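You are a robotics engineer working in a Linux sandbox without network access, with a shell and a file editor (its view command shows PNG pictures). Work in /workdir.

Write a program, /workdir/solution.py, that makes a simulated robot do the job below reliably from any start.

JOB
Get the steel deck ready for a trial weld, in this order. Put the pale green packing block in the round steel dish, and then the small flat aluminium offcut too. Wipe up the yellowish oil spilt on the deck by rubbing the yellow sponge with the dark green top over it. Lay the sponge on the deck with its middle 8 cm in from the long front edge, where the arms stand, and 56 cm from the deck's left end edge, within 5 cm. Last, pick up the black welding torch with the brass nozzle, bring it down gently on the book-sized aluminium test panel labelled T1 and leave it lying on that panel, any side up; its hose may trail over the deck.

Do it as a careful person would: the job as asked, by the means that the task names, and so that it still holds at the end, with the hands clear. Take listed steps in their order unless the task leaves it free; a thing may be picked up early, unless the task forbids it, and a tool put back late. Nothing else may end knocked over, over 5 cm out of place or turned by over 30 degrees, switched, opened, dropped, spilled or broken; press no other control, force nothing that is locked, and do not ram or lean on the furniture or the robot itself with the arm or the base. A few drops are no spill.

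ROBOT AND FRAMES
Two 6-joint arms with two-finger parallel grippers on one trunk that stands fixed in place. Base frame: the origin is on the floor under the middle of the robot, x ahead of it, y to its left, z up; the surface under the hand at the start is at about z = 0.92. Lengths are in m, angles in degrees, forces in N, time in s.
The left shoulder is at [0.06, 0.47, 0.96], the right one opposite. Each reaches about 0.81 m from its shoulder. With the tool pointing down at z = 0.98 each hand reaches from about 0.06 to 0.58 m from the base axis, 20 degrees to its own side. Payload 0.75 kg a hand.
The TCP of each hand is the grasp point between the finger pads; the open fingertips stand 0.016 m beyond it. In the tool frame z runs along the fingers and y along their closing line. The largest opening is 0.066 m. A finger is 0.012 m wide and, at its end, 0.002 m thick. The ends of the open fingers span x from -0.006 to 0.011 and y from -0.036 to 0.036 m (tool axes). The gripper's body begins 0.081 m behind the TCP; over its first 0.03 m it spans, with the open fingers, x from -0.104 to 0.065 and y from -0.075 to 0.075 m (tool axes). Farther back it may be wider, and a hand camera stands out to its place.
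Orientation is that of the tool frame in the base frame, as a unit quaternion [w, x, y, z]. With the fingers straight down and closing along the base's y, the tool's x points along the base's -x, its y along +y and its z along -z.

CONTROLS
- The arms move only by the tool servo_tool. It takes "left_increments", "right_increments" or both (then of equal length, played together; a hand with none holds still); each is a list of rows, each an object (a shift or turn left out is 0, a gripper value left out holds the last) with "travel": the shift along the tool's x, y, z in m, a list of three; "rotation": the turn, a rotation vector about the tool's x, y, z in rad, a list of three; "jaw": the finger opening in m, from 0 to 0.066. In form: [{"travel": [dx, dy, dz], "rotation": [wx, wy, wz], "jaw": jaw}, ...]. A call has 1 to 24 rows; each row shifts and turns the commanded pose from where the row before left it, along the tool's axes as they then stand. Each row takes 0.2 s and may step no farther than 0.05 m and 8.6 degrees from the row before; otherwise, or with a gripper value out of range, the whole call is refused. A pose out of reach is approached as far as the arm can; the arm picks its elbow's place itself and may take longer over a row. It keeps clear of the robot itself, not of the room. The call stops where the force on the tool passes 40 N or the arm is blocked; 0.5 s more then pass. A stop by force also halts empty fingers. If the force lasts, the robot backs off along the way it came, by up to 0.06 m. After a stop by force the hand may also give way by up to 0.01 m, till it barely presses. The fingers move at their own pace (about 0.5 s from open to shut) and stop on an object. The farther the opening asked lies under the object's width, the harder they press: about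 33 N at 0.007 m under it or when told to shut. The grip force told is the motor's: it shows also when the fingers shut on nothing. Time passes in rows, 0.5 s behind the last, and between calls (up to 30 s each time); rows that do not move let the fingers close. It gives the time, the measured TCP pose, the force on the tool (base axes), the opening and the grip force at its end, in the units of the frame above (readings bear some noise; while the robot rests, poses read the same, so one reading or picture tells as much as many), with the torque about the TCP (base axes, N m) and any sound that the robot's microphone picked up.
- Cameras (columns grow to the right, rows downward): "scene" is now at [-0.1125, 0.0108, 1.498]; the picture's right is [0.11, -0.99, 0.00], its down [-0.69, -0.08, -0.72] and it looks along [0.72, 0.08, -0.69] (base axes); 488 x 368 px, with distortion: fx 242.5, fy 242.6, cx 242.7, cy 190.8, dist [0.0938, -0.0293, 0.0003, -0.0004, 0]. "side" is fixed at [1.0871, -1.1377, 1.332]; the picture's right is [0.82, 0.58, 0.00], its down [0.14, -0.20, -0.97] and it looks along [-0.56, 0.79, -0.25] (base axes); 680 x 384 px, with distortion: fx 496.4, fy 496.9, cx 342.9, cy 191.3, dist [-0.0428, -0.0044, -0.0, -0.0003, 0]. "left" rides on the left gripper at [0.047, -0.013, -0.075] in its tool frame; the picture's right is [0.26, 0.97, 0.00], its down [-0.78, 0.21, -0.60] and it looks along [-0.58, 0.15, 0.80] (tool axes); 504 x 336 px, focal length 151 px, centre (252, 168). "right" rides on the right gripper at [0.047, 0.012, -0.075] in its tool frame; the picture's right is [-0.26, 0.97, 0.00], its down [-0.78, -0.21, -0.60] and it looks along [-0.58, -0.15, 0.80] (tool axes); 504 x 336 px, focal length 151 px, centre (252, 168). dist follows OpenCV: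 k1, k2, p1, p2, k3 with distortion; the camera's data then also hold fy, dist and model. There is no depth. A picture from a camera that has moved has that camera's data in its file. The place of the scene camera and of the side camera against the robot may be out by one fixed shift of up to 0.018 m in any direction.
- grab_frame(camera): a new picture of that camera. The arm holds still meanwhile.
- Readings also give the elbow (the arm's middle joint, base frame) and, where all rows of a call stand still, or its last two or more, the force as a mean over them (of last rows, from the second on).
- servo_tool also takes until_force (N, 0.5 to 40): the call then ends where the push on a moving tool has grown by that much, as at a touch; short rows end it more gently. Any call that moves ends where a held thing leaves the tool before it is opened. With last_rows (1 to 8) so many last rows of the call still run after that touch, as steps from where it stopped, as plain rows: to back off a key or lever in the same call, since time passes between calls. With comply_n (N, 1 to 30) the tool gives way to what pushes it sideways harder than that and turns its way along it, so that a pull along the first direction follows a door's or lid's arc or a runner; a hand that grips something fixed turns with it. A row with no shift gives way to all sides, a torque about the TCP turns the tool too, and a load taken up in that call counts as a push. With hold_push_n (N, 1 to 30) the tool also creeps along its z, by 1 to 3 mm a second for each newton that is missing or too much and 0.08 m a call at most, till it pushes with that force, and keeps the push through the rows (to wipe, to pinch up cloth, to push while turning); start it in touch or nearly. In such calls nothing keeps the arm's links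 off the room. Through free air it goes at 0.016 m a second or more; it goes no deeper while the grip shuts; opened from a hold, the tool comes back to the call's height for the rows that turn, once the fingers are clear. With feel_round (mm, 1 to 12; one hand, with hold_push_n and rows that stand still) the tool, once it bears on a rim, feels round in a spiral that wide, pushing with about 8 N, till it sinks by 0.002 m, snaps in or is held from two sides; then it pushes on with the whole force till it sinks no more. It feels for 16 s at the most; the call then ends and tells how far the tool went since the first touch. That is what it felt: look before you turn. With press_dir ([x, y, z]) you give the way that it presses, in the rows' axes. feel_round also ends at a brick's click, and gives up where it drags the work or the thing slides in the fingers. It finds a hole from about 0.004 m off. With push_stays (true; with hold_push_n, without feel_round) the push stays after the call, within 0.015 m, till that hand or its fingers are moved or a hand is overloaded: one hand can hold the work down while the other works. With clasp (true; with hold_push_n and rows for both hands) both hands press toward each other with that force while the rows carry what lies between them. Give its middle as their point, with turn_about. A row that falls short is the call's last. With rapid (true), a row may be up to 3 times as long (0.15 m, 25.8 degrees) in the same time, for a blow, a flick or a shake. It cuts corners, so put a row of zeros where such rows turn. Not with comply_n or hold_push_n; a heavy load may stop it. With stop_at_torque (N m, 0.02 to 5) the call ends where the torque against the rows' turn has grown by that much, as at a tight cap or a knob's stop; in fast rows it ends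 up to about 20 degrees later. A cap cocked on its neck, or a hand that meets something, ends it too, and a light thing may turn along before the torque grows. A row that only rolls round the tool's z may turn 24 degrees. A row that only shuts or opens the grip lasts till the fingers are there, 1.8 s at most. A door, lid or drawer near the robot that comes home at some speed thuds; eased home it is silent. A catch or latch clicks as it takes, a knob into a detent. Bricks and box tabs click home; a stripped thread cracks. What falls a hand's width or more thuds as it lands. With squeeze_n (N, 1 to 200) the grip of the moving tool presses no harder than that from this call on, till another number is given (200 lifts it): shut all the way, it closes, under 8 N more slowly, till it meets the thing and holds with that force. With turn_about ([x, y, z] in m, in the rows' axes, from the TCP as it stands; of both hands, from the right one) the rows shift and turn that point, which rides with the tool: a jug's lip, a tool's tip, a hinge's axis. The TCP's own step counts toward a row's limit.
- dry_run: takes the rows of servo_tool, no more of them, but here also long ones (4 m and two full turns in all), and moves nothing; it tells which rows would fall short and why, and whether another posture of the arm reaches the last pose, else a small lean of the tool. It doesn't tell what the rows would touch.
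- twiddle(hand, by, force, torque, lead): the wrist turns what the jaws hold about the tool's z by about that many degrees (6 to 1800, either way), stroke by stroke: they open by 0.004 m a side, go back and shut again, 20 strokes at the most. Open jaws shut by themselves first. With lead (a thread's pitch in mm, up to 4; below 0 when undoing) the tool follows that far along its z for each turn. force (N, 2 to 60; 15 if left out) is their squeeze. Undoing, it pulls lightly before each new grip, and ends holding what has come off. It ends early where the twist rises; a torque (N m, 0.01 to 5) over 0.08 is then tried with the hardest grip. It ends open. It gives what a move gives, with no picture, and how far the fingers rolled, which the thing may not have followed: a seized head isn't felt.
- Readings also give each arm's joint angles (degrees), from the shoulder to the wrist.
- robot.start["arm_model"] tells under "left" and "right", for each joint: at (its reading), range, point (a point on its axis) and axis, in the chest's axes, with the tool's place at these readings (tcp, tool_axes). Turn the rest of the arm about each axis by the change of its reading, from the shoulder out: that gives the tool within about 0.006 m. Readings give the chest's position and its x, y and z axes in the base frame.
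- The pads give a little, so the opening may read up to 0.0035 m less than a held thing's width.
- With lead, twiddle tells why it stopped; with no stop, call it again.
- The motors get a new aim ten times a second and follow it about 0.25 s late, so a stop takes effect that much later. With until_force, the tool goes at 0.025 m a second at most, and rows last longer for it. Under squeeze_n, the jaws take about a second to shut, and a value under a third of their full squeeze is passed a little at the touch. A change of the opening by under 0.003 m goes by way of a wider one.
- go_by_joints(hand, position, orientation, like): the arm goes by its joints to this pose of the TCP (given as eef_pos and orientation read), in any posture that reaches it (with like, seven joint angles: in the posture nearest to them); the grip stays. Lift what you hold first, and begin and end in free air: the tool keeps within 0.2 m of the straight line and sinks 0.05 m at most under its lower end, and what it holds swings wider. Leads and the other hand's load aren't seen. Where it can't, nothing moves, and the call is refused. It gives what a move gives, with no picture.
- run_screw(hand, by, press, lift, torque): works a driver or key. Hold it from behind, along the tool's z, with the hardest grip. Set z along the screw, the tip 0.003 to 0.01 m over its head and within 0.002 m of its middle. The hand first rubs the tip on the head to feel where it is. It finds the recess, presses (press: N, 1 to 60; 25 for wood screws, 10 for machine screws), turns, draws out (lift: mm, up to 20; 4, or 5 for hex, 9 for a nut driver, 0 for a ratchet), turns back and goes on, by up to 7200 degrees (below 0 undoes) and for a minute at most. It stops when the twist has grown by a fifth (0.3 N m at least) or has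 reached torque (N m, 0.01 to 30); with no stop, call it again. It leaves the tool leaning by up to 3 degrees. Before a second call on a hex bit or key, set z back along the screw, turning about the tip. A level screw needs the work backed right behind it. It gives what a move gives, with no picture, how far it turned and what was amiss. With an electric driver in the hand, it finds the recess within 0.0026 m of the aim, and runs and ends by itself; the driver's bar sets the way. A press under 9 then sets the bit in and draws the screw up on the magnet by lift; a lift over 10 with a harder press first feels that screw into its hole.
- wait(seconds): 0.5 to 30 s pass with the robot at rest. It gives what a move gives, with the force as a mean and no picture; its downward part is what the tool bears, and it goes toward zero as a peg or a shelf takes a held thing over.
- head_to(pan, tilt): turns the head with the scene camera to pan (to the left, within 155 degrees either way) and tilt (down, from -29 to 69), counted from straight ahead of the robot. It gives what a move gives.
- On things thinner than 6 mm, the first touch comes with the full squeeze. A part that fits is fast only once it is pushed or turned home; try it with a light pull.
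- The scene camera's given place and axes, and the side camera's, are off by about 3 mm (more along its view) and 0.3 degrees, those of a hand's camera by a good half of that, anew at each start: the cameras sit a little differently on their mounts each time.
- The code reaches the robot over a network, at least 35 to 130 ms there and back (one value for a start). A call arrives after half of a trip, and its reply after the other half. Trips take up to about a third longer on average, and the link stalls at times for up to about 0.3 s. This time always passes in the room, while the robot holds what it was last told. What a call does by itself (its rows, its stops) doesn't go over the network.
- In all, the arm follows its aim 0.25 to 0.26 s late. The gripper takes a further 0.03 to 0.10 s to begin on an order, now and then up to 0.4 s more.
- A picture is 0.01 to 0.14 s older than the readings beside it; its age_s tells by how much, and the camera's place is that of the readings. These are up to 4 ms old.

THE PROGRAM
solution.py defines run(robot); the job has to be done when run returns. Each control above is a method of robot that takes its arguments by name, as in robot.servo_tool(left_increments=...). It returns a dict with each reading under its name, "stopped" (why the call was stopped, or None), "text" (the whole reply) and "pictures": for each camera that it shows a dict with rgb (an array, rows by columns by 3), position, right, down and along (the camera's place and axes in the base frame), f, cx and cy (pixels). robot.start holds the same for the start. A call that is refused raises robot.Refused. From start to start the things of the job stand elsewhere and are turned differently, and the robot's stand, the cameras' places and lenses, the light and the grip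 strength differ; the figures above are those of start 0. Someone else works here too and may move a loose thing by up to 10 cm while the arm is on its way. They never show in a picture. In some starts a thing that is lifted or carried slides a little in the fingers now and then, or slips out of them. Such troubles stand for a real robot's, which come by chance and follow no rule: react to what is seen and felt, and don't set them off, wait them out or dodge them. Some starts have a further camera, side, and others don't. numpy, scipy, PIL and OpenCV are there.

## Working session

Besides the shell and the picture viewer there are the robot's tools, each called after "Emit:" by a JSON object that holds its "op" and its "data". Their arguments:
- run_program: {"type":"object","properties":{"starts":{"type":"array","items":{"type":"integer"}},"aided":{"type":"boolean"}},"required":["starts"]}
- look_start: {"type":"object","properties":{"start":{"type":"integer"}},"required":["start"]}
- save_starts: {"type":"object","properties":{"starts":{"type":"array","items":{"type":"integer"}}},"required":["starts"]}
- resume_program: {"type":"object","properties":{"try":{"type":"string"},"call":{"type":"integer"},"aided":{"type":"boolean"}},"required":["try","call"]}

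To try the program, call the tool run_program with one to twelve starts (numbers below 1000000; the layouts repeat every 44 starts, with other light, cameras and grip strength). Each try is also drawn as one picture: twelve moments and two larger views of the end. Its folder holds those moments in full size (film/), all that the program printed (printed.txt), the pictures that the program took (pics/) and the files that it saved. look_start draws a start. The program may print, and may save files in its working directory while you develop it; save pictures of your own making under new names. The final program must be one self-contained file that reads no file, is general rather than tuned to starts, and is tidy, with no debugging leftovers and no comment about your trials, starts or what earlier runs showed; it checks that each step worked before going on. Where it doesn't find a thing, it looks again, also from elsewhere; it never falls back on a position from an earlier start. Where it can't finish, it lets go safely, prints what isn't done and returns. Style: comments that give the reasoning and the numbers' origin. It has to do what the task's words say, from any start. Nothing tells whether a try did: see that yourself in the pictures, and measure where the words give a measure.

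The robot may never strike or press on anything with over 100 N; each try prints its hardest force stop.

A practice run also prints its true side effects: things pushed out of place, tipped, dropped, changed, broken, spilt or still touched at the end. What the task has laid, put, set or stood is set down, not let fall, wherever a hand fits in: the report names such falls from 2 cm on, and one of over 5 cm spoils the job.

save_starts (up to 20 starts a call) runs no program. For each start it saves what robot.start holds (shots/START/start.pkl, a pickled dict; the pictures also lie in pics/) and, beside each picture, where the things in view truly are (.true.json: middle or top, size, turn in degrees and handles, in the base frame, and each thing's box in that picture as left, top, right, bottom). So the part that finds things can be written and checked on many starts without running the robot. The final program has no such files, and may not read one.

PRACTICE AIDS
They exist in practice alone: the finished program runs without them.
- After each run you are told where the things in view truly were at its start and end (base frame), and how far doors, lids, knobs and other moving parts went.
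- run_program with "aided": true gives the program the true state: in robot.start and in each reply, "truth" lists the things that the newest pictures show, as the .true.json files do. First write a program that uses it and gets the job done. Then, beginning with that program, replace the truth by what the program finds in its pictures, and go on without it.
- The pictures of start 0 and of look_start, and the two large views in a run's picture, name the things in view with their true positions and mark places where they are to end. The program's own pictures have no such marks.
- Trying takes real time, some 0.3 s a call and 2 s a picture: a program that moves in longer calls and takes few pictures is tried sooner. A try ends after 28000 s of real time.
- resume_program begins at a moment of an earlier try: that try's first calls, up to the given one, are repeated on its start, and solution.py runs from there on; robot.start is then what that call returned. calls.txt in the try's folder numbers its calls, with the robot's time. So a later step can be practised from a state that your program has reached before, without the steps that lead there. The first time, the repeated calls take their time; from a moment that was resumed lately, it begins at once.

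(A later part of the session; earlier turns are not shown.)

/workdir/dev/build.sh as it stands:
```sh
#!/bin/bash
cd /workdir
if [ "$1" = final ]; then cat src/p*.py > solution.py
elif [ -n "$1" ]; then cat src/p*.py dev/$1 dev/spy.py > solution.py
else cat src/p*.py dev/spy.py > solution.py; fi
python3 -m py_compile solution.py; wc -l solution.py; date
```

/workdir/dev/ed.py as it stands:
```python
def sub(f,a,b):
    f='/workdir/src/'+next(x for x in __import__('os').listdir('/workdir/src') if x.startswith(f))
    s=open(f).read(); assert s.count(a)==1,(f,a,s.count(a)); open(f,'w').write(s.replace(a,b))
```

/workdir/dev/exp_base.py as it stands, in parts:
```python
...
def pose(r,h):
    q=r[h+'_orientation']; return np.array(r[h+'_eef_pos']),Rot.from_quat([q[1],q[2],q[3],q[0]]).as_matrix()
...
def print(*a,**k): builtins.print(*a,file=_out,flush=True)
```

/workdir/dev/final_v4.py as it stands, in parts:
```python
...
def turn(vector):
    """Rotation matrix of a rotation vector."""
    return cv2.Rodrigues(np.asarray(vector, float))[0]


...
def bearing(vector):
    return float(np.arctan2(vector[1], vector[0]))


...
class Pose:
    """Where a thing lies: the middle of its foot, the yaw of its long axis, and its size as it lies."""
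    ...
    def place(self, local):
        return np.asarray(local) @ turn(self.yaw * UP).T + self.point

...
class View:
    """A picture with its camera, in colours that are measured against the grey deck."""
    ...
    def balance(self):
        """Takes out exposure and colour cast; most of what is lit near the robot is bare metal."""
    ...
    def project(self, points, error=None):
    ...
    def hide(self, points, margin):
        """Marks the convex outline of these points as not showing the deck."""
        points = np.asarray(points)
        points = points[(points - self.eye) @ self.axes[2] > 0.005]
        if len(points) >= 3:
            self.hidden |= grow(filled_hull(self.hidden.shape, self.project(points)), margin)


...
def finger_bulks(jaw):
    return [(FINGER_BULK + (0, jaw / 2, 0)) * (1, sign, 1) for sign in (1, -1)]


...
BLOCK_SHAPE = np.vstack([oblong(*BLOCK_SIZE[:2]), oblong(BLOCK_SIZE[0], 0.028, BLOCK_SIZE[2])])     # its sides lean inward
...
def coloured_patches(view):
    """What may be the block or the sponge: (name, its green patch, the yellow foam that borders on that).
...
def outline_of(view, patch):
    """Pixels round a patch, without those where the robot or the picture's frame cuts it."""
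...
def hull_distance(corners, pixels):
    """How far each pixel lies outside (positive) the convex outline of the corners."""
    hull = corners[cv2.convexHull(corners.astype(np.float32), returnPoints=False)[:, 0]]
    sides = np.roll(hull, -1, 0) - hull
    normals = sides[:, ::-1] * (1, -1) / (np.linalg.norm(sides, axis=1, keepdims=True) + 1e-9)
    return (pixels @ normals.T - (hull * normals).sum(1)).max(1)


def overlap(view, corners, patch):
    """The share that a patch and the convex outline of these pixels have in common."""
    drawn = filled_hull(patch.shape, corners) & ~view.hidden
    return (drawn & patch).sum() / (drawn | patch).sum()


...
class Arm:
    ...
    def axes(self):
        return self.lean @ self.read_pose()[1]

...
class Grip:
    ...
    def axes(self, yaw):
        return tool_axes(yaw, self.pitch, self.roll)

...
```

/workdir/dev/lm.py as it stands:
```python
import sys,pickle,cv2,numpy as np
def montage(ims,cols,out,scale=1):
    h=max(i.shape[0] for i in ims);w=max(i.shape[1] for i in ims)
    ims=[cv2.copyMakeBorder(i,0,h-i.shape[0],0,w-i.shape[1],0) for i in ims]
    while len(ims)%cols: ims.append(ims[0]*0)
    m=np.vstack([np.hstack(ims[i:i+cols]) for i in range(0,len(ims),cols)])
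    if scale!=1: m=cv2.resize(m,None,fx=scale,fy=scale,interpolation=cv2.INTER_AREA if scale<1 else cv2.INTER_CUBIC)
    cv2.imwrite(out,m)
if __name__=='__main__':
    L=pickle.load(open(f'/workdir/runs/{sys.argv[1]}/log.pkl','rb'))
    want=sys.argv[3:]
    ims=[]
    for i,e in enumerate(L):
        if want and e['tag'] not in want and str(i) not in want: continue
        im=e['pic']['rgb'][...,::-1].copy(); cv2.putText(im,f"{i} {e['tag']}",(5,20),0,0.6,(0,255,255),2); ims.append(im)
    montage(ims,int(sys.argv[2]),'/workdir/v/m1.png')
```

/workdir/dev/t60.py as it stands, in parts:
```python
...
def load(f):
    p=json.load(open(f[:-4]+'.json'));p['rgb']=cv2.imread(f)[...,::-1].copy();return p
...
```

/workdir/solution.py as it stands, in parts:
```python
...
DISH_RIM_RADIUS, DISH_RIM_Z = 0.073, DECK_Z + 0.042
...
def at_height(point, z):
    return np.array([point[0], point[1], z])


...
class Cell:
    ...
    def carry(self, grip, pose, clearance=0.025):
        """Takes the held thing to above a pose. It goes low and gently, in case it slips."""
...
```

```bash
cd /workdir; cat runs/042_start2430/out.txt | cut -c1-240; cat dev/spy.py | head -70
```

```text
> put_in_dish block
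> survey panel dish
  #1 53.9 l1  [0.2709, 0.4699, 1.1476] d[1, 0, -2] t[-0.1, 0.6] F[-1, -1, -5] e98 j0,108 w=0.066 g=0.0 
  #2 54.7 l0 {'position': [0.27, 0.47, 1.15]} [0.2709, 0.4699, 1.1476] d[1, 0, -2] t[-0.1, 0.6] F[3, 0, 3] e98 j0,108 w=0.066 g=0.1 
  #3 55.5 r1  [0.2695, -0.4706, 1.149] d[-1, -1, -1] t[0.1, 0.2] F[2, 1, -5] e98 j0,108 w=0.0655 g=0.0 
  #4 56.4 r0 {'position': [0.27, -0.47, 1.15]} [0.2696, -0.4705, 1.1492] d[0, -1, -1] t[0.1, 0.2] F[-2, 0, 1] e98 j0,108 w=0.0655 g=0.0 
  #6 PIC 0 scene survey:panel
  #8 PIC 1 scene survey:panel
      oil [(554, [0.441, -0.059])]
   known panelP(0.371,-0.418,0.920,60 w150) dishP(0.313,0.139,0.920,0) blockP(0.280,-0.024,0.920,93 w40) spongeP(0.531,0.073,0.920,59 w60) torchP(0.719,-0.417,0.920,-45 w36) nozzleP(0.562,-0.306,0.920,1 w22) corner P(0.211,0.502,0.920,0) bi
> take block .
  #9 67.2 l13  [0.2785, 0.0024, 1.0428] d[1, 4, -7] t[1.4, 0.1] F[-9, 18, -10] e62 j6,82 w=0.066 g=0.1 
  #10 68.2 l2  [0.2806, -0.0042, 1.0079] d[1, 1, -2] t[0.5, 0.1] F[2, -4, 7] e67 j6,76 w=0.066 g=0.1 
> sight left block
  #11 PIC 2 left sight:block
      find_block 0.85 P(0.276,-0.025,0.920,94 w40) [0.9 0. ] 13.4
      find_block 0.26 P(0.276,-0.028,0.942,94 w40) [-0.8 -0.3] 33.3
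      find_block 0.78 P(0.276,-0.028,0.934,95 w40) [-10.5  -1.6] 3.6
< sight P(0.276,-0.025,0.920,94 w40)
> grasp left G(block left p15 r0 o0) P(0.276,-0.025,0.920,-86 w40)
  #12 70.3 l2  [0.2756, -0.0117, 0.9838] d[1, 1, -2] t[0.5, 0.4] F[3, -3, 6] e70 j6,71 w=0.066 g=0.0 
> sight left block
  #13 PIC 3 left sight:block
      find_block 0.86 P(0.273,-0.024,0.920,94 w40) [1.8 0.9] 12.6
      find_block 0.26 P(0.275,-0.025,0.942,94 w40) [ 0.8 -0.2] 33.6
      find_block 0.78 P(0.273,-0.025,0.934,95 w40) [-7.8 -1.3] 11.3
< sight P(0.273,-0.024,0.920,94 w40)
  #14 72.5 l3  [0.2732, -0.022, 0.961] d[0, 2, -5] t[0.8, 0.3] F[-2, 6, 3] e70 j6,69 w=0.058 g=0.1 
  #15 73.3 l1  [0.2727, -0.0226, 0.9581] d[-1, 4, -8] t[1.1, 0.4] F[-8, 19, -4] e70 j6,69 w=0.058 g=0.1 
  #16 74.1 l1  [0.2739, -0.0247, 0.9599] d[0, 3, -8] t[0.8, 0.2] F[-10, 20, -5] e69 j6,69 w=0.058 g=0.0 
  #17 74.9 l1  [0.2749, -0.0269, 0.9535] d[1, 1, -3] t[0.6, -0.0] F[1, -1, 6] e70 j6,68 w=0.058 g=0.1 
  #18 75.7 l1  [0.275, -0.0272, 0.9472] d[1, 1, -3] t[0.6, 0.1] F[2, -4, 7] e70 j6,67 w=0.058 g=0.0 
  #19 76.5 l1  [0.2749, -0.0273, 0.9433] d[1, 1, -3] t[0.5, 0.2] F[2, -4, 7] e71 j6,66 w=0.058 g=0.1 
  #20 77.3 l1  [0.2748, -0.0267, 0.9391] d[0, 1, -3] t[0.5, 0.2] F[3, -4, 7] e71 j6,66 w=0.058 g=0.0 
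  #21 78.2 l1  [0.2747, -0.0267, 0.9356] d[0, 1, -3] t[0.6, 0.1] F[3, -4, 6] e72 j6,65 w=0.058 g=0.1 
  #22 79.0 l1  [0.2751, -0.0266, 0.9347] d[1, 2, 0] t[0.5, 0.0] F[5, -10, 15] e72 j6,64 w=0.0577 g=0.2 
  #23 79.8 l1  [0.275, -0.0266, 0.9347] d[1, 2, -4] t[0.5, 0.0] F[-1, 2, 8] e72 j6,64 w=0.0577 g=0.1 
  #24 82.0 l1 {'squeeze_n': 8} [0.2756, -0.0266, 0.9344] d[1, 2, -4] t[0.5, 0.1] F[-3, 8, 2] e72 j6,64 w=0.0382 g=8.9 
  #25 82.8 l1  [0.2756, -0.0266, 0.9344] d[1, 2, -4] t[0.5, 0.1] F[-3, 8, 3] e72 j6,64 w=0.0382 g=9.0 
< take (G(block left p15 r0 o0),5.171)
> over_rim G(block left p15 r0 o0) P(0.290,0.147,0.934,-60)
> carry G(block left p15 r0 o0) P(0.276,-0.027,0.962,-60) 0.012
  #26 84.8 l7  [0.2736, -0.0259, 0.9753] d[-1, 2, -24] t[2.5, 1.0] F[-3, 9, -9] e64 j6,75 w=0.0382 g=8.7 
  #27 86.0 l3  [0.2731, -0.0259, 0.9935] d[-1, 1, -27] t[2.6, 1.2] F[-3, 5, -8] e60 j6,79 w=0.0382 g=8.7 
  #28 87.4 l4  [0.2771, -0.0272, 0.9804] d[2, -1, -23] t[2.5, 1.3] F[10, -21, 5] e63 j-2,75 w=0.0382 g=8.2 
  #29 88.8 l4  [0.2775, 0.0158, 0.9914] d[0, -2, -22] t[2.6, 1.2] F[10, -20, 3] e75 j-1,72 w=0.0382 g=8.6 
  #30 91.2 l9  [0.287, 0.1222, 0.9977] d[-3, -26, -12] t[1.7, 1.2] F[-7, 13, -6] e99 j1,65 w=0.0281 g=0.0 stopped in row 9 (left hand): the held thing left the tool; the commanded pose is now the measured one
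<! over_rim the left hand lost its grip
<! put_in_dish the left hand lost its grip
> let_go
  #31 92.7 l1 {'squeeze_n': 200} [0.287, 0.1219, 0.9982] d[0, 0, 0] t[0.3, -0.0] F[-6, 8, -2] e98 j1,65 w=0.066 g=0.0 
  #32 94.3 l5  [0.2872, 0.1202, 1.0302] d[0, -2, -11] t[1.1, 0.6] F[-3, 4, -8] e92 j1,73 w=0.066 g=0.0 
  #33 95.3 l2  [0.2872, 0.1195, 1.0413] d[0, -3, -11] t[1.3, 0.6] F[-1, 2, -8] e90 j1,75 w=0.066 g=0.0 
  #34 96.3 l1  [0.2873, 0.1193, 1.0427] d[0, -3, -10] t[1.1, 0.7] F[-3, 3, -8] e90 j1,75 w=0.04 g=0.1 
  #35 97.3 l2  [0.2843, 0.1234, 1.0684] d[0, -4, -14] t[1.3, 0.6] F[0, 1, -9] e86 j1,80 w=0.066 g=0.0 
> put_in_dish block
> survey panel dish
  #36 99.7 l9  [0.2722, 0.4641, 1.1437] d[2, -6, -6] t[-0.9, 0.7] F[0, 0, -10] e98 j1,108 w=0.066 g=0.0 
  #37 100.5 l0 {'position': [0.27, 0.47, 1.15]} [0.2714, 0.4691, 1.1446] d[1, -1, -5] t[-0.3, 1.0] F[-4, -1, -10] e98 j0,108 w=0.066 g=0.1 
  #39 PIC 4 scene survey:panel
   known panelP(0.366,-0.419,0.920,60 w150) dishP(0.310,0.139,0.920,0) spongeP(0.526,0.072,0.920,58 w60) torchP(0.715,-0.419,0.920,-45 w36) nozzleP(0.557,-0.307,0.920,1 w22) blockP(0.301,0.129,0.934,150 w40) corner P(0.206,0.501,0.920,0) bi
< put_in_dish True
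> let_go
calls 39 pics 5 cpu 11.4725


# ======================= development only
import pickle as _pickle, time as _time
_out=open('out.txt','w')
def note(*a):
    print(*[np.round(x,4) if isinstance(x,(np.ndarray,float,np.floating)) else x for x in a],file=_out,flush=True)
np.set_printoptions(suppress=True,linewidth=200)
_arms={}
_init=Arm.__init__
def _ini(self,robot,side): _init(self,robot,side); _arms[side]=self
Arm.__init__=_ini
class Spy:
    def __init__(s,robot):
        s._r=robot;s.start=robot.start;s.Refused=robot.Refused;s.log=[];s.truth={};s.last=robot.start;s.n=0;s.tag='';s.upd(robot.start)
    def upd(s,r):
        for t in r.get('truth') or []: s.truth[t['name']]=t
    def __getattr__(s,k):
        f=getattr(s._r,k)
        def g(**kw):
            r=f(**kw);s.upd(r);s.n+=1
            if k=='grab_frame':
                c=kw['camera'];s.log.append(dict(tag=s.tag,n=s.n,cam=c,pic=r['pictures'][c],r={a:b for a,b in s.last.items() if a!='pictures'},truth=dict(s.truth),seen=r.get('truth')))
                note(f'  #{s.n} PIC {len(s.log)-1} {c} {s.tag}')
            elif 'clock' in r:
                s.last=r
                for h in SIDES:
                    if h+'_increments' in kw or kw.get('hand')==h:
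                        o={a:b for a,b in kw.items() if 'increments' not in a and a not in('press_dir','like','orientation','hand')}
                        q=r[h+'_orientation'];z=Rotation.from_quat([q[1],q[2],q[3],q[0]]).as_matrix()[:,2]
                        A=_arms.get(h)
                        d=f"d{np.round((np.array(r[h+'_eef_pos'])-A.aim)*1000).astype(int).tolist()} t{np.degrees(np.cross(A.aim_axes[:,2],z))[:2].round(1).tolist()}" if A else ''
                        note(f"  #{s.n} {r['clock']} {h[0]}{len(kw.get(h+'_increments',[]))} {o or ''} {r[h+'_eef_pos']} {d} F{np.round(r[h+'_contact_force']).astype(int).tolist()} e{r[h+'_joint angles'][3]:.0f} j{r[h+'_joint angles'][4]:.0f},{r[h+'_joint angles'][5]:.0f} w={r[h+'_gripper_width']} g={r[h+'_grasp_force']}",(r['stopped'] or '')[:200],*[l[:150] for l in r['text'].split('\n') if 'out of reach' in l],*[f'{a}={b}' for a,b in r.items() if 'sound' in a or 'heard' in a or 'microph' in a])
            return r
        return g
    def save(s):
        for e in s.log:
            e['pic']=dict(e['pic'])
        _pickle.dump(s.log,open('log.pkl','wb'))
def _f(x):
    if isinstance(x,Pose): return f"P({x.point[0]:.3f},{x.point[1]:.3f},{x.point[2]:.3f},{np.degrees(wrap(x.yaw)):.0f}{'' if x.size is None else ' w%.0f'%(x.size[1]*1000)})"
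    if isinstance(x,Grip): return f"G({x.name} {x.side} p{np.degrees(x.pitch):.0f} r{np.degrees(x.roll):.0f} o{x.offset*1000:.0f})"
    if isinstance(x,Arm): return x.side
    if isinstance(x,View) or callable(x): return '.'
    if isinstance(x,(tuple,list)): return '('+','.join(_f(y) for y in x)+')'
    if isinstance(x,(np.ndarray,float,np.floating)): return str(np.round(x,3))
    return str(x)
def _trace(cls,n):
    f=getattr(cls,n)
    def g(self,*a,**k):
        note('>',n,*[_f(x) for x in a]); old=self.robot.tag; self.robot.tag=n[:6]+':'+next((getattr(x,'name',x) for x in a if isinstance(x,(str,Grip))),'')
        try: r=f(self,*a,**k)
        except Setback as e:
            note('<!',n,e); raise
        finally: self.robot.tag=old
        if r is not None: note('<',n,_f(r))
        if n=='survey': note('   known',*[k+_f(v) for k,v in self.known.items()],'corner',_f(self.corner),'bias',_f(self.head_error),'oil',None if self.oil is None else (len(self.oil),_f(self.oil.mean(0))))
        if n=='survey' and self.robot.truth: note('   truth',*[f"{k}{v.get('centre',v.get('top'))}{v.get('yaw','')}" for k,v in self.robot.truth.items()])
        return r
    setattr(cls,n,g)
for _n in('survey','glance','sight','take','grasp','carry','set_down','stage','let_go','drag_free'): _trace(Cell,_n)
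for _n in('over_rim','search','put_in_dish','nudge','wipe','wipe_and_lay','draw_torch_near','lay_torch'): _trace(Job,_n)
def _score(n):
    f=globals()[n]
    def g(view,*a,**k):
        r=f(view,*a,**k)
        if view.tcp is not None or r[0]<ENOUGH[n[5:]]+.06: note('     ',n,'%.2f'%r[0],_f(r[1]),*([np.degrees(r[2][:2]).round(1),round(r[2][2]*1000,1)] if len(r)>2 and r[2] is not None and view.tcp is not None else []))
        return r
    globals()[n]=g
for _n in('find_panel','find_dish','find_block','find_offcut','find_sponge','find_torch','find_nozzle'): _score(_n)
```

```bash
cd /workdir; cat > /tmp/m.py <<'EOF'
import sys,glob,cv2,json,numpy as np
sys.path.insert(0,'/workdir/dev')
from lm import montage
ims=[]
# the hand picture taken while the block is held over the dish
for r in sorted(glob.glob('/workdir/runs/04[01]_*')):
    fs=sorted(f for f in glob.glob(r+'/pics/*.png') if '000_' not in f and 'scene' not in f)
    for f in fs[2:12]:
        im=cv2.imread(f).astype(float)
        c=im[110:150,225:275].reshape(-1,3).mean(0) if 'left' in f else im[110:150,229:279].reshape(-1,3).mean(0)
        g=((im[...,1]-im[...,2]>18)&(im[...,1]>90))[70:190,210:300].sum()
        j=json.load(open(f[:-3]+'json'))
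        if g>3200 and j['position'][2]>1.02:
            p=j['along'][2]
            im=cv2.resize(im[30:220,160:345].astype(np.uint8),(370,380))
            cv2.putText(im,f"{r[-4:]} {f.split('/')[-1][:5]} z{j['position'][2]:.3f} a{p:.2f}",(5,20),0,0.55,(0,255,255),2);ims.append(im);break
montage(ims,5,'/workdir/v/m1.png')
EOF
cd dev; python3 /tmp/m.py
```

```text
(no output)
```

View /workdir/v/m1.png

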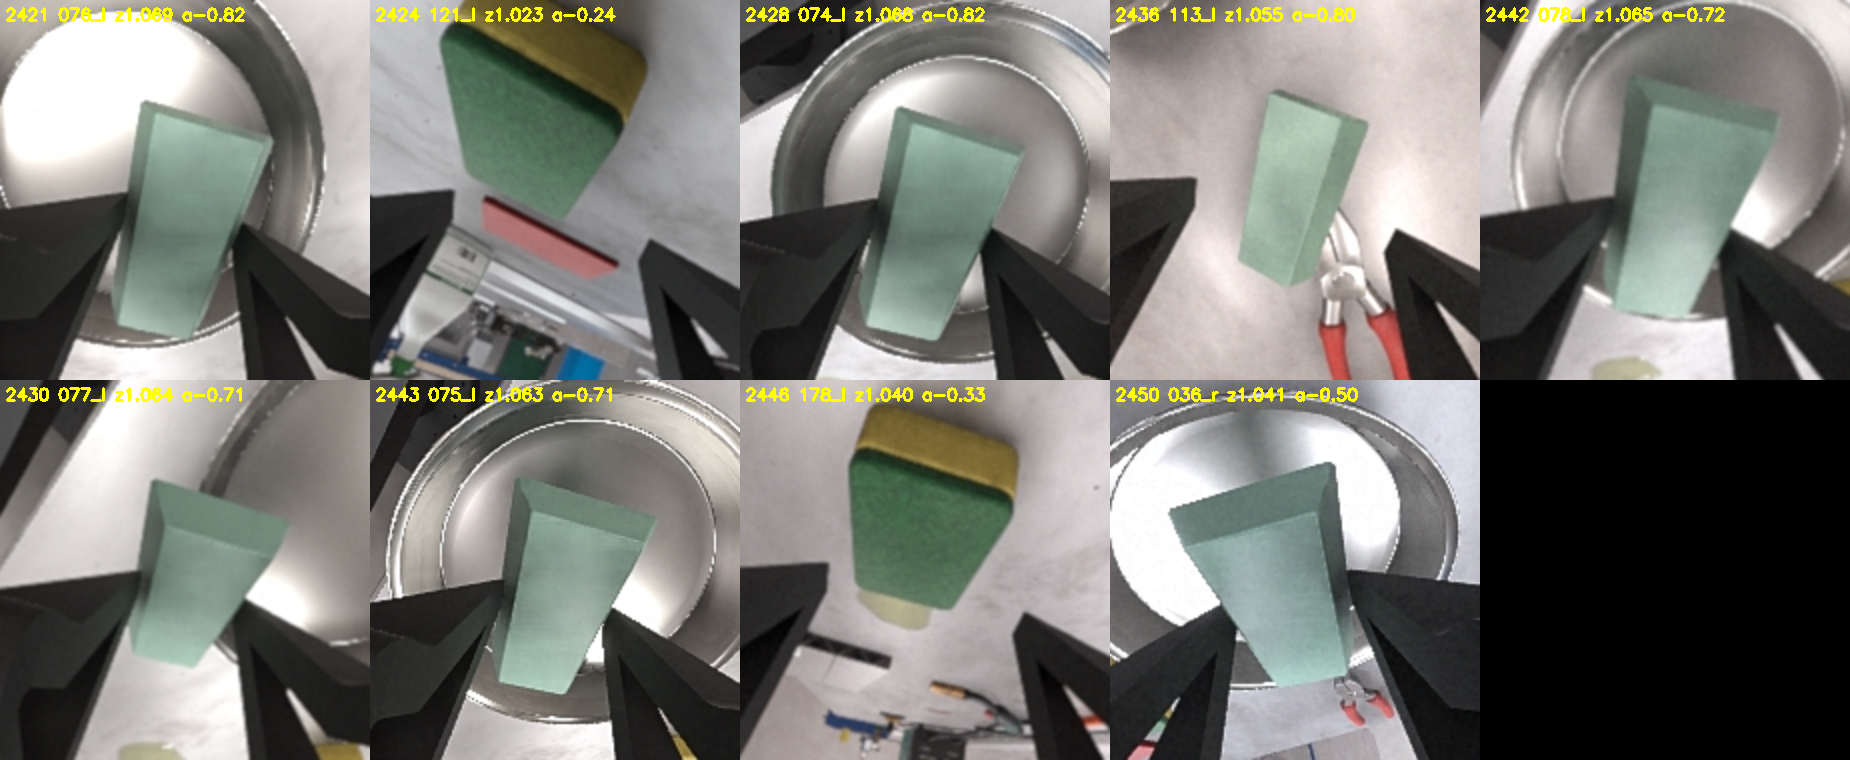

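```bash
cd /workdir/dev; cat > t70.py <<'EOF'
import sys,glob,cv2,json,numpy as np
sys.path.insert(0,'/workdir/dev')
import importlib.util
sp=importlib.util.spec_from_file_location('S','/workdir/dev/final_v4.py');S=importlib.util.module_from_spec(sp);sp.loader.exec_module(S)
from scipy.optimize import least_squares
MOUNT={'left':(np.array([0.047,-0.013,-0.075]),np.array([[0.26,0.97,0],[-0.78,0.21,-0.6],[-0.58,0.15,0.8]])),
       'right':(np.array([0.047,0.012,-0.075]),np.array([[-0.26,0.97,0],[-0.78,-0.21,-0.6],[-0.58,-0.15,0.8]]))}
for r in sorted(glob.glob('/workdir/runs/038_*')+glob.glob('/workdir/runs/04[01]_*')):
    fs=sorted(f for f in glob.glob(r+'/pics/*.png') if '000_' not in f and 'scene' not in f)
    for f in fs[2:14]:
        side='left' if 'left' in f else 'right'
        j=json.load(open(f[:-3]+'json'));j['rgb']=cv2.imread(f)[...,::-1]
        v=S.View(j);m,A=MOUNT[side]
        R=v.axes.T@np.linalg.inv(A.T);u,_,w=np.linalg.svd(R);R=u@w
        tcp=v.eye-R@m;v.tcp=tcp
        if not 0.975<tcp[2]<1.03: continue
        for b in S.finger_bulks(0.039): v.hide(b@R.T+tcp,2)
        v.hidden[300:]=True;v.balance()
        ps=[p for n,p,_ in S.coloured_patches(v) if n=='block' and p.sum()>2800]
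        if not ps: continue
        yaw=S.bearing(np.cross(R[:,1],S.UP));out=S.outline_of(v,ps[0])
        def cor(q): return v.project(S.Pose(tcp-0.016*S.UP,yaw).place(S.BLOCK_SHAPE@S.turn([0,q[3],q[4]]).T+q[:3]))
        fit=least_squares(lambda q:S.hull_distance(cor(q),out),np.zeros(5),x_scale=[.002,.002,.002,.05,.05],loss='soft_l1')
        q=fit.x;o=S.overlap(v,cor(q),ps[0])
        if o<0.88 or abs(q[2])>0.02: continue
        low=(S.BLOCK_SHAPE@S.turn([0,q[3],q[4]]).T+q[:3])[:,2].min()
        print(r[-4:],f.split('/')[-1][:5],'tcpz %.3f pitch %.0f'%(tcp[2],np.degrees(np.arccos(-R[2,2]))),'shift',(q[:3]*1000).round(1),'dip %.1f yaw %.1f low %.1f ov %.2f'%(np.degrees(q[3]),np.degrees(q[4]),low*1000,o))
EOF
python3 t70.py
```

```text
2200 079_l tcpz 0.990 pitch 8 shift [-4.5 -1.1 -2.7] dip 2.0 yaw 1.3 low -3.9 ov 0.98
2205 108_l tcpz 0.993 pitch 2 shift [ 0.   0.6 -2.2] dip -1.9 yaw 0.4 low -3.4 ov 0.98
2209 075_l tcpz 0.991 pitch 1 shift [-0.1  0.8 -2.7] dip 3.4 yaw -0.9 low -4.9 ov 0.98
2213 070_l tcpz 0.994 pitch 18 shift [-4.1 -1.3  5.4] dip 8.6 yaw 2.3 low -0.0 ov 0.91
2220 037_r tcpz 0.994 pitch 34 shift [ -3.8  -0.7 -10.1] dip -13.7 yaw -0.9 low -18.7 ov 0.98
2224 036_r tcpz 0.991 pitch 34 shift [-1.6 -0.  -2.8] dip -0.2 yaw 0.2 low -3.0 ov 0.97
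2231 075_l tcpz 0.994 pitch 8 shift [ 3.9 -0.4 -4.8] dip -0.3 yaw -2.0 low -5.0 ov 0.97
2236 036_r tcpz 0.991 pitch 29 shift [-0.5 -3.1 -4.7] dip 1.5 yaw -1.3 low -5.6 ov 0.93
2239 111_l tcpz 0.995 pitch 8 shift [ 1.3 -0.5 -4.2] dip 1.2 yaw -0.0 low -5.0 ov 0.97
2243 035_r tcpz 0.990 pitch 33 shift [-2.  -1.  -5.5] dip -1.2 yaw 0.5 low -6.3 ov 0.97
2421 076_l tcpz 0.992 pitch 2 shift [ 1.8 -1.3 -3.9] dip 1.4 yaw 0.1 low -4.8 ov 0.98
2424 034_r tcpz 0.990 pitch 24 shift [-1.6 -0.1 -4.6] dip 0.2 yaw -0.6 low -4.8 ov 0.98
2428 074_l tcpz 0.992 pitch 2 shift [ 2.6  2.2 -4.5] dip 1.2 yaw -0.8 low -5.2 ov 0.98
2432 107_l tcpz 0.995 pitch 12 shift [ 0.4 -0.3 -7.4] dip 2.4 yaw -0.5 low -8.9 ov 0.97
2436 129_l tcpz 0.997 pitch 1 shift [ 3.1 -0.1 10.1] dip -0.1 yaw -7.4 low 10.1 ov 0.95
2442 078_l tcpz 0.997 pitch 8 shift [-4.   1.2 -2. ] dip 1.8 yaw 1.6 low -3.1 ov 0.97
2447 035_r tcpz 0.991 pitch 24 shift [ 1.5 -1.9 -5.2] dip -0.2 yaw 0.5 low -5.3 ov 0.91
2452 037_r tcpz 0.991 pitch 24 shift [-5.6 -1.1 -6.2] dip -0.4 yaw -0.4 low -6.5 ov 0.94
2457 096_l tcpz 0.991 pitch 8 shift [-0.9 -2.2 -1.6] dip -1.5 yaw 0.8 low -2.6 ov 0.98
2462 074_l tcpz 0.993 pitch 8 shift [ 1.  -1.1 -2.6] dip 0.9 yaw -1.7 low -3.2 ov 0.98
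2423 038_r tcpz 0.990 pitch 39 shift [-6.2 -2.1 -9.4] dip -16.9 yaw -0.1 low -19.9 ov 0.96
2426 078_l tcpz 0.995 pitch 8 shift [ 2.1  0.9 -2.7] dip -1.1 yaw 1.8 low -3.4 ov 0.97
2430 077_l tcpz 0.996 pitch 8 shift [  1.3   1.1 -15.3] dip 17.8 yaw -1.0 low -26.4 ov 0.97
2435 108_l tcpz 0.993 pitch 8 shift [ 1.8  0.3 -1. ] dip 0.9 yaw -1.0 low -1.6 ov 0.98
2437 037_r tcpz 0.992 pitch 29 shift [-1.4  0.2 -0.9] dip 1.2 yaw 0.7 low -1.7 ov 0.96
2439 036_r tcpz 0.989 pitch 39 shift [-1.2 -1.1 -4.8] dip -4.7 yaw -0.7 low -7.8 ov 0.96
2443 075_l tcpz 0.995 pitch 8 shift [ 2.   0.2 -6.9] dip 5.3 yaw 0.2 low -10.3 ov 0.97
2448 079_l tcpz 0.993 pitch 8 shift [ 1.  -2.9 -5.2] dip 3.4 yaw -0.7 low -7.3 ov 0.98
2450 036_r tcpz 0.992 pitch 24 shift [ 0.4 -1.3 -1.7] dip -2.3 yaw -0.7 low -3.1 ov 0.98
2453 077_l tcpz 0.993 pitch 3 shift [ 2.   1.5 -1.1] dip 0.7 yaw -0.8 low -1.5 ov 0.97
2455 114_l tcpz 0.992 pitch 2 shift [ 0.  -0.4 -6. ] dip 0.3 yaw 0.3 low -6.3 ov 0.98
```

```bash
cd /workdir; dev/build.sh
```

```text
1938 solution.py
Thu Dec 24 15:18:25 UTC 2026
```

Emit:
{"op": "resume_program", "data": {"try": "041_start2437", "call": 4}}

```text
start 2437: the program ran to its end; ended at 330 s after 243 calls; force stops 1, the hardest at 40 N; side effects: none; picture: runs/043_start2437/film.png
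truly, at the start (base frame, m): packing block middle [0.403, -0.366, 0.95], turned 87.0 degrees; steel parts dish middle [0.313, 0.092, 0.941], turned 170.0 degrees; aluminium offcut middle [0.408, -0.256, 0.945], turned 87.0 degrees; sponge middle [0.526, 0.141, 0.936]; steel deck top [0.57, -0.3, 0.92], turned -90.0 degrees; welding torch middle [0.641, -0.442, 0.938], turned -90.0 degrees; aluminium test panel middle [0.386, -0.305, 0.931], turned 87.0 degrees; pliers middle [0.342, 0.299, 0.928], turned -90.0 degrees; gas nozzle middle [0.541, -0.351, 0.93], turned -90.0 degrees
truly, at the end (base frame, m): packing block middle [0.326, 0.079, 0.942], turned 58.0 degrees; steel parts dish middle [0.313, 0.091, 0.941], turned 169.0 degrees; aluminium offcut middle [0.284, 0.112, 0.937], turned 60.0 degrees; sponge middle [0.289, -0.118, 0.936]; steel deck top [0.57, -0.3, 0.92], turned -90.0 degrees; welding torch middle [0.367, -0.366, 0.954], turned -112.0 degrees; aluminium test panel middle [0.378, -0.309, 0.931], turned 88.0 degrees; torch trigger middle [0.383, -0.384, 0.956], slid to -0.0 (shut 0.0, open 0.005); pliers middle [0.342, 0.299, 0.928], turned -90.0 degrees; gas nozzle middle [0.309, -0.243, 0.952], turned -113.0 degrees; torch hose middle [0.537, -0.724, 0.939]
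truly, parts that move: torch trigger slides from 0 (shut) to 5 (open) mm: -0 at the start, -0 to -0 on the way, -0 at the end; spray bottle trigger turns from 0 (shut) to 20 (open) degrees: -0 at the start, -0 to -0 on the way, -0 at the end
All done.
```

```bash
cd /workdir; f=$(ls -d runs/043*)/out.txt; grep -n -B14 -A8 -E "stopped|passed|blocked" $f | cut -c1-260 | head -120
```

```text
216-  #130 190.3 l1  [0.4275, -0.1083, 0.9423] d[1, -1, 9] t[-0.6, -0.5] F[3, -4, 12] e60 j3,31 w=0.0371 g=9.6 
217-  #131 191.1 l1  [0.4274, -0.1081, 0.9418] d[1, -1, 4] t[-0.6, -0.4] F[-3, 5, 7] e60 j3,31 w=0.0371 g=10.5 
218-  #132 192.5 l4 {'hold_push_n': 3} [0.4536, -0.0905, 0.9419] d[-9, -6, 0] t[-0.7, 0.0] F[-17, 15, 5] e60 j10,32 w=0.0371 g=10.1 
219-  #133 194.1 l5 {'hold_push_n': 3} [0.4305, -0.1058, 0.9406] d[19, 11, -1] t[0.1, -0.8] F[4, -1, 10] e60 j1,31 w=0.0371 g=10.0 
220-  #134 195.1 l2 {'hold_push_n': 3} [0.4238, -0.1151, 0.9403] d[1, 3, 0] t[0.6, -0.1] F[-9, 22, 6] e57 j1,33 w=0.0371 g=10.0 
221-  #135 196.2 l3 {'hold_push_n': 3} [0.4307, -0.1212, 0.9394] d[-18, -11, -1] t[-0.7, 0.7] F[-18, 24, 10] e54 j6,34 w=0.0371 g=10.1 
222-  #136 198.0 l6 {'hold_push_n': 3} [0.4419, -0.0644, 0.9395] d[-3, -9, 0] t[-0.4, 0.3] F[12, -23, 10] e71 j12,27 w=0.0367 g=10.9 
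223-  #137 200.5 l7 {'hold_push_n': 3} [0.3988, -0.0822, 0.9394] d[28, 19, 0] t[1.0, -1.2] F[14, -10, 9] e74 j-5,26 w=0.0364 g=8.0 
224-  #138 201.8 l4 {'hold_push_n': 3} [0.4027, -0.1229, 0.9394] d[-20, -5, 0] t[-0.0, 0.9] F[-14, 25, 4] e59 j2,32 w=0.0367 g=9.6 
225-  #139 203.2 l4 {'hold_push_n': 3} [0.4345, -0.1214, 0.9397] d[-14, -12, 0] t[-0.7, 0.7] F[-20, 22, 7] e52 j6,35 w=0.0371 g=10.6 
226-  #140 204.6 l4 {'hold_push_n': 3} [0.4585, -0.094, 0.9394] d[-5, -10, 0] t[-0.9, 0.2] F[9, -25, 12] e57 j10,32 w=0.0374 g=11.6 
227-  #141 206.2 l5 {'hold_push_n': 3} [0.451, -0.0908, 0.9395] d[39, 26, 0] t[1.3, -2.1] F[19, -12, 8] e60 j-1,31 w=0.0364 g=8.6 
228-  #142 208.2 l7 {'hold_push_n': 3} [0.3698, -0.1025, 0.9393] d[-1, -1, 0] t[0.3, 0.2] F[16, -15, 10] e73 j-4,26 w=0.0364 g=8.1 
229-  #143 210.3 l8 {'hold_push_n': 3} [0.4108, -0.0742, 0.9396] d[-34, -19, 0] t[-0.7, 1.8] F[-7, -1, 4] e74 j13,27 w=0.0367 g=9.1 
230:  #144 211.7 l4 {'hold_push_n': 3} [0.4342, -0.0837, 0.9398] d[8, 24, 0] t[-0.0, 0.1] F[11, -16, 4] e66 j7,29 w=0.0367 g=10.1 stopped in row 4 (left hand): the force on the tool passed its limit at 40 N (the readings are from after the stop); the commanded
231-> carry G(sponge left p35 r0 o0) P(0.461,0.072,0.920,-58) 0.033
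232-  #145 213.3 l5  [0.4309, -0.0791, 0.9626] d[-2, 3, -25] t[2.0, 1.4] F[-2, 2, -9] e63 j6,36 w=0.0367 g=9.3 
233-  #146 214.5 l3  [0.4289, -0.0761, 0.9877] d[-2, 3, -25] t[2.0, 1.4] F[0, 2, -11] e61 j6,39 w=0.0364 g=9.0 
234-  #147 217.3 l11  [0.4608, 0.0718, 0.986] d[0, 0, -10] t[0.4, 0.7] F[16, -16, 0] e83 j17,44 w=0.0364 g=9.2 
235-  #148 PIC 16 scene wipe:sponge
236-      oil []
237-> carry G(sponge left p45 r0 o0) P(0.426,-0.108,0.920,-58 w60)
238-  #149 220.5 l12  [0.4151, -0.0884, 0.9948] d[-2, 5, 7] t[0.1, 0.0] F[-11, 17, -1] e63 j3,36 w=0.0364 g=9.0 
```

```bash
cd /workdir; cat > /tmp/e3.py <<'EOF'
from ed import sub
sub('p9', '''        The lightly held block goes only 12 mm over the rim, so that it would fall just 40.
        """
        if grip.name != "block":
            self.carry(grip, pose, 0.02)
            return
        arm, axes = self.arms[grip.side], grip.axes(pose.yaw)
        point = grip.point(Pose(at_height(pose.point, DISH_RIM_Z + 0.012), pose.yaw), arm.jaw)
''', '''        The block is held only lightly, so its height is kept closely: 18 mm over the 28 mm rim
        leaves room for an end that dips in the fingers, and a fall of under 50 mm should it slip.
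        """
        if grip.name != "block":
            self.carry(grip, pose, 0.02)
            return
        arm, axes, clearance = self.arms[grip.side], grip.axes(pose.yaw), 0.018
        point = grip.point(Pose(at_height(pose.point, DISH_RIM_Z + clearance), pose.yaw), arm.jaw)
''')
sub('p9', '''DISH_RIM_Z), pose.yaw), 0.012)
''', '''DISH_RIM_Z), pose.yaw), clearance)
''')
EOF
PYTHONPATH=/workdir/dev python3 /tmp/e3.py; dev/build.sh final; diff dev/final_v4.py solution.py; cp solution.py dev/final_v5.py; rm -rf src_bak10; cp -r src src_bak10; grep -n -i -E "open\(|pickle|truth|start [0-9]|trial|earlier|debug|practice" solution.py; awk 'length>135' solution.py | wc -l
```

```text
1861 solution.py
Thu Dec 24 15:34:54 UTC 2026
1573c1573,1574
<         The lightly held block goes only 12 mm over the rim, so that it would fall just 40.
---
>         The block is held only lightly, so its height is kept closely: 18 mm over the 28 mm rim
>         leaves room for an end that dips in the fingers, and a fall of under 50 mm should it slip.
1578,1579c1579,1580
<         arm, axes = self.arms[grip.side], grip.axes(pose.yaw)
<         point = grip.point(Pose(at_height(pose.point, DISH_RIM_Z + 0.012), pose.yaw), arm.jaw)
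---
>         arm, axes, clearance = self.arms[grip.side], grip.axes(pose.yaw), 0.018
>         point = grip.point(Pose(at_height(pose.point, DISH_RIM_Z + clearance), pose.yaw), arm.jaw)
1582c1583
<             self.carry(grip, Pose(at_height(pose.point + min(way, 0.19) * back, DISH_RIM_Z), pose.yaw), 0.012)
---
>             self.carry(grip, Pose(at_height(pose.point + min(way, 0.19) * back, DISH_RIM_Z), pose.yaw), clearance)
1:"""Gets the steel deck ready for a trial weld.
0
```

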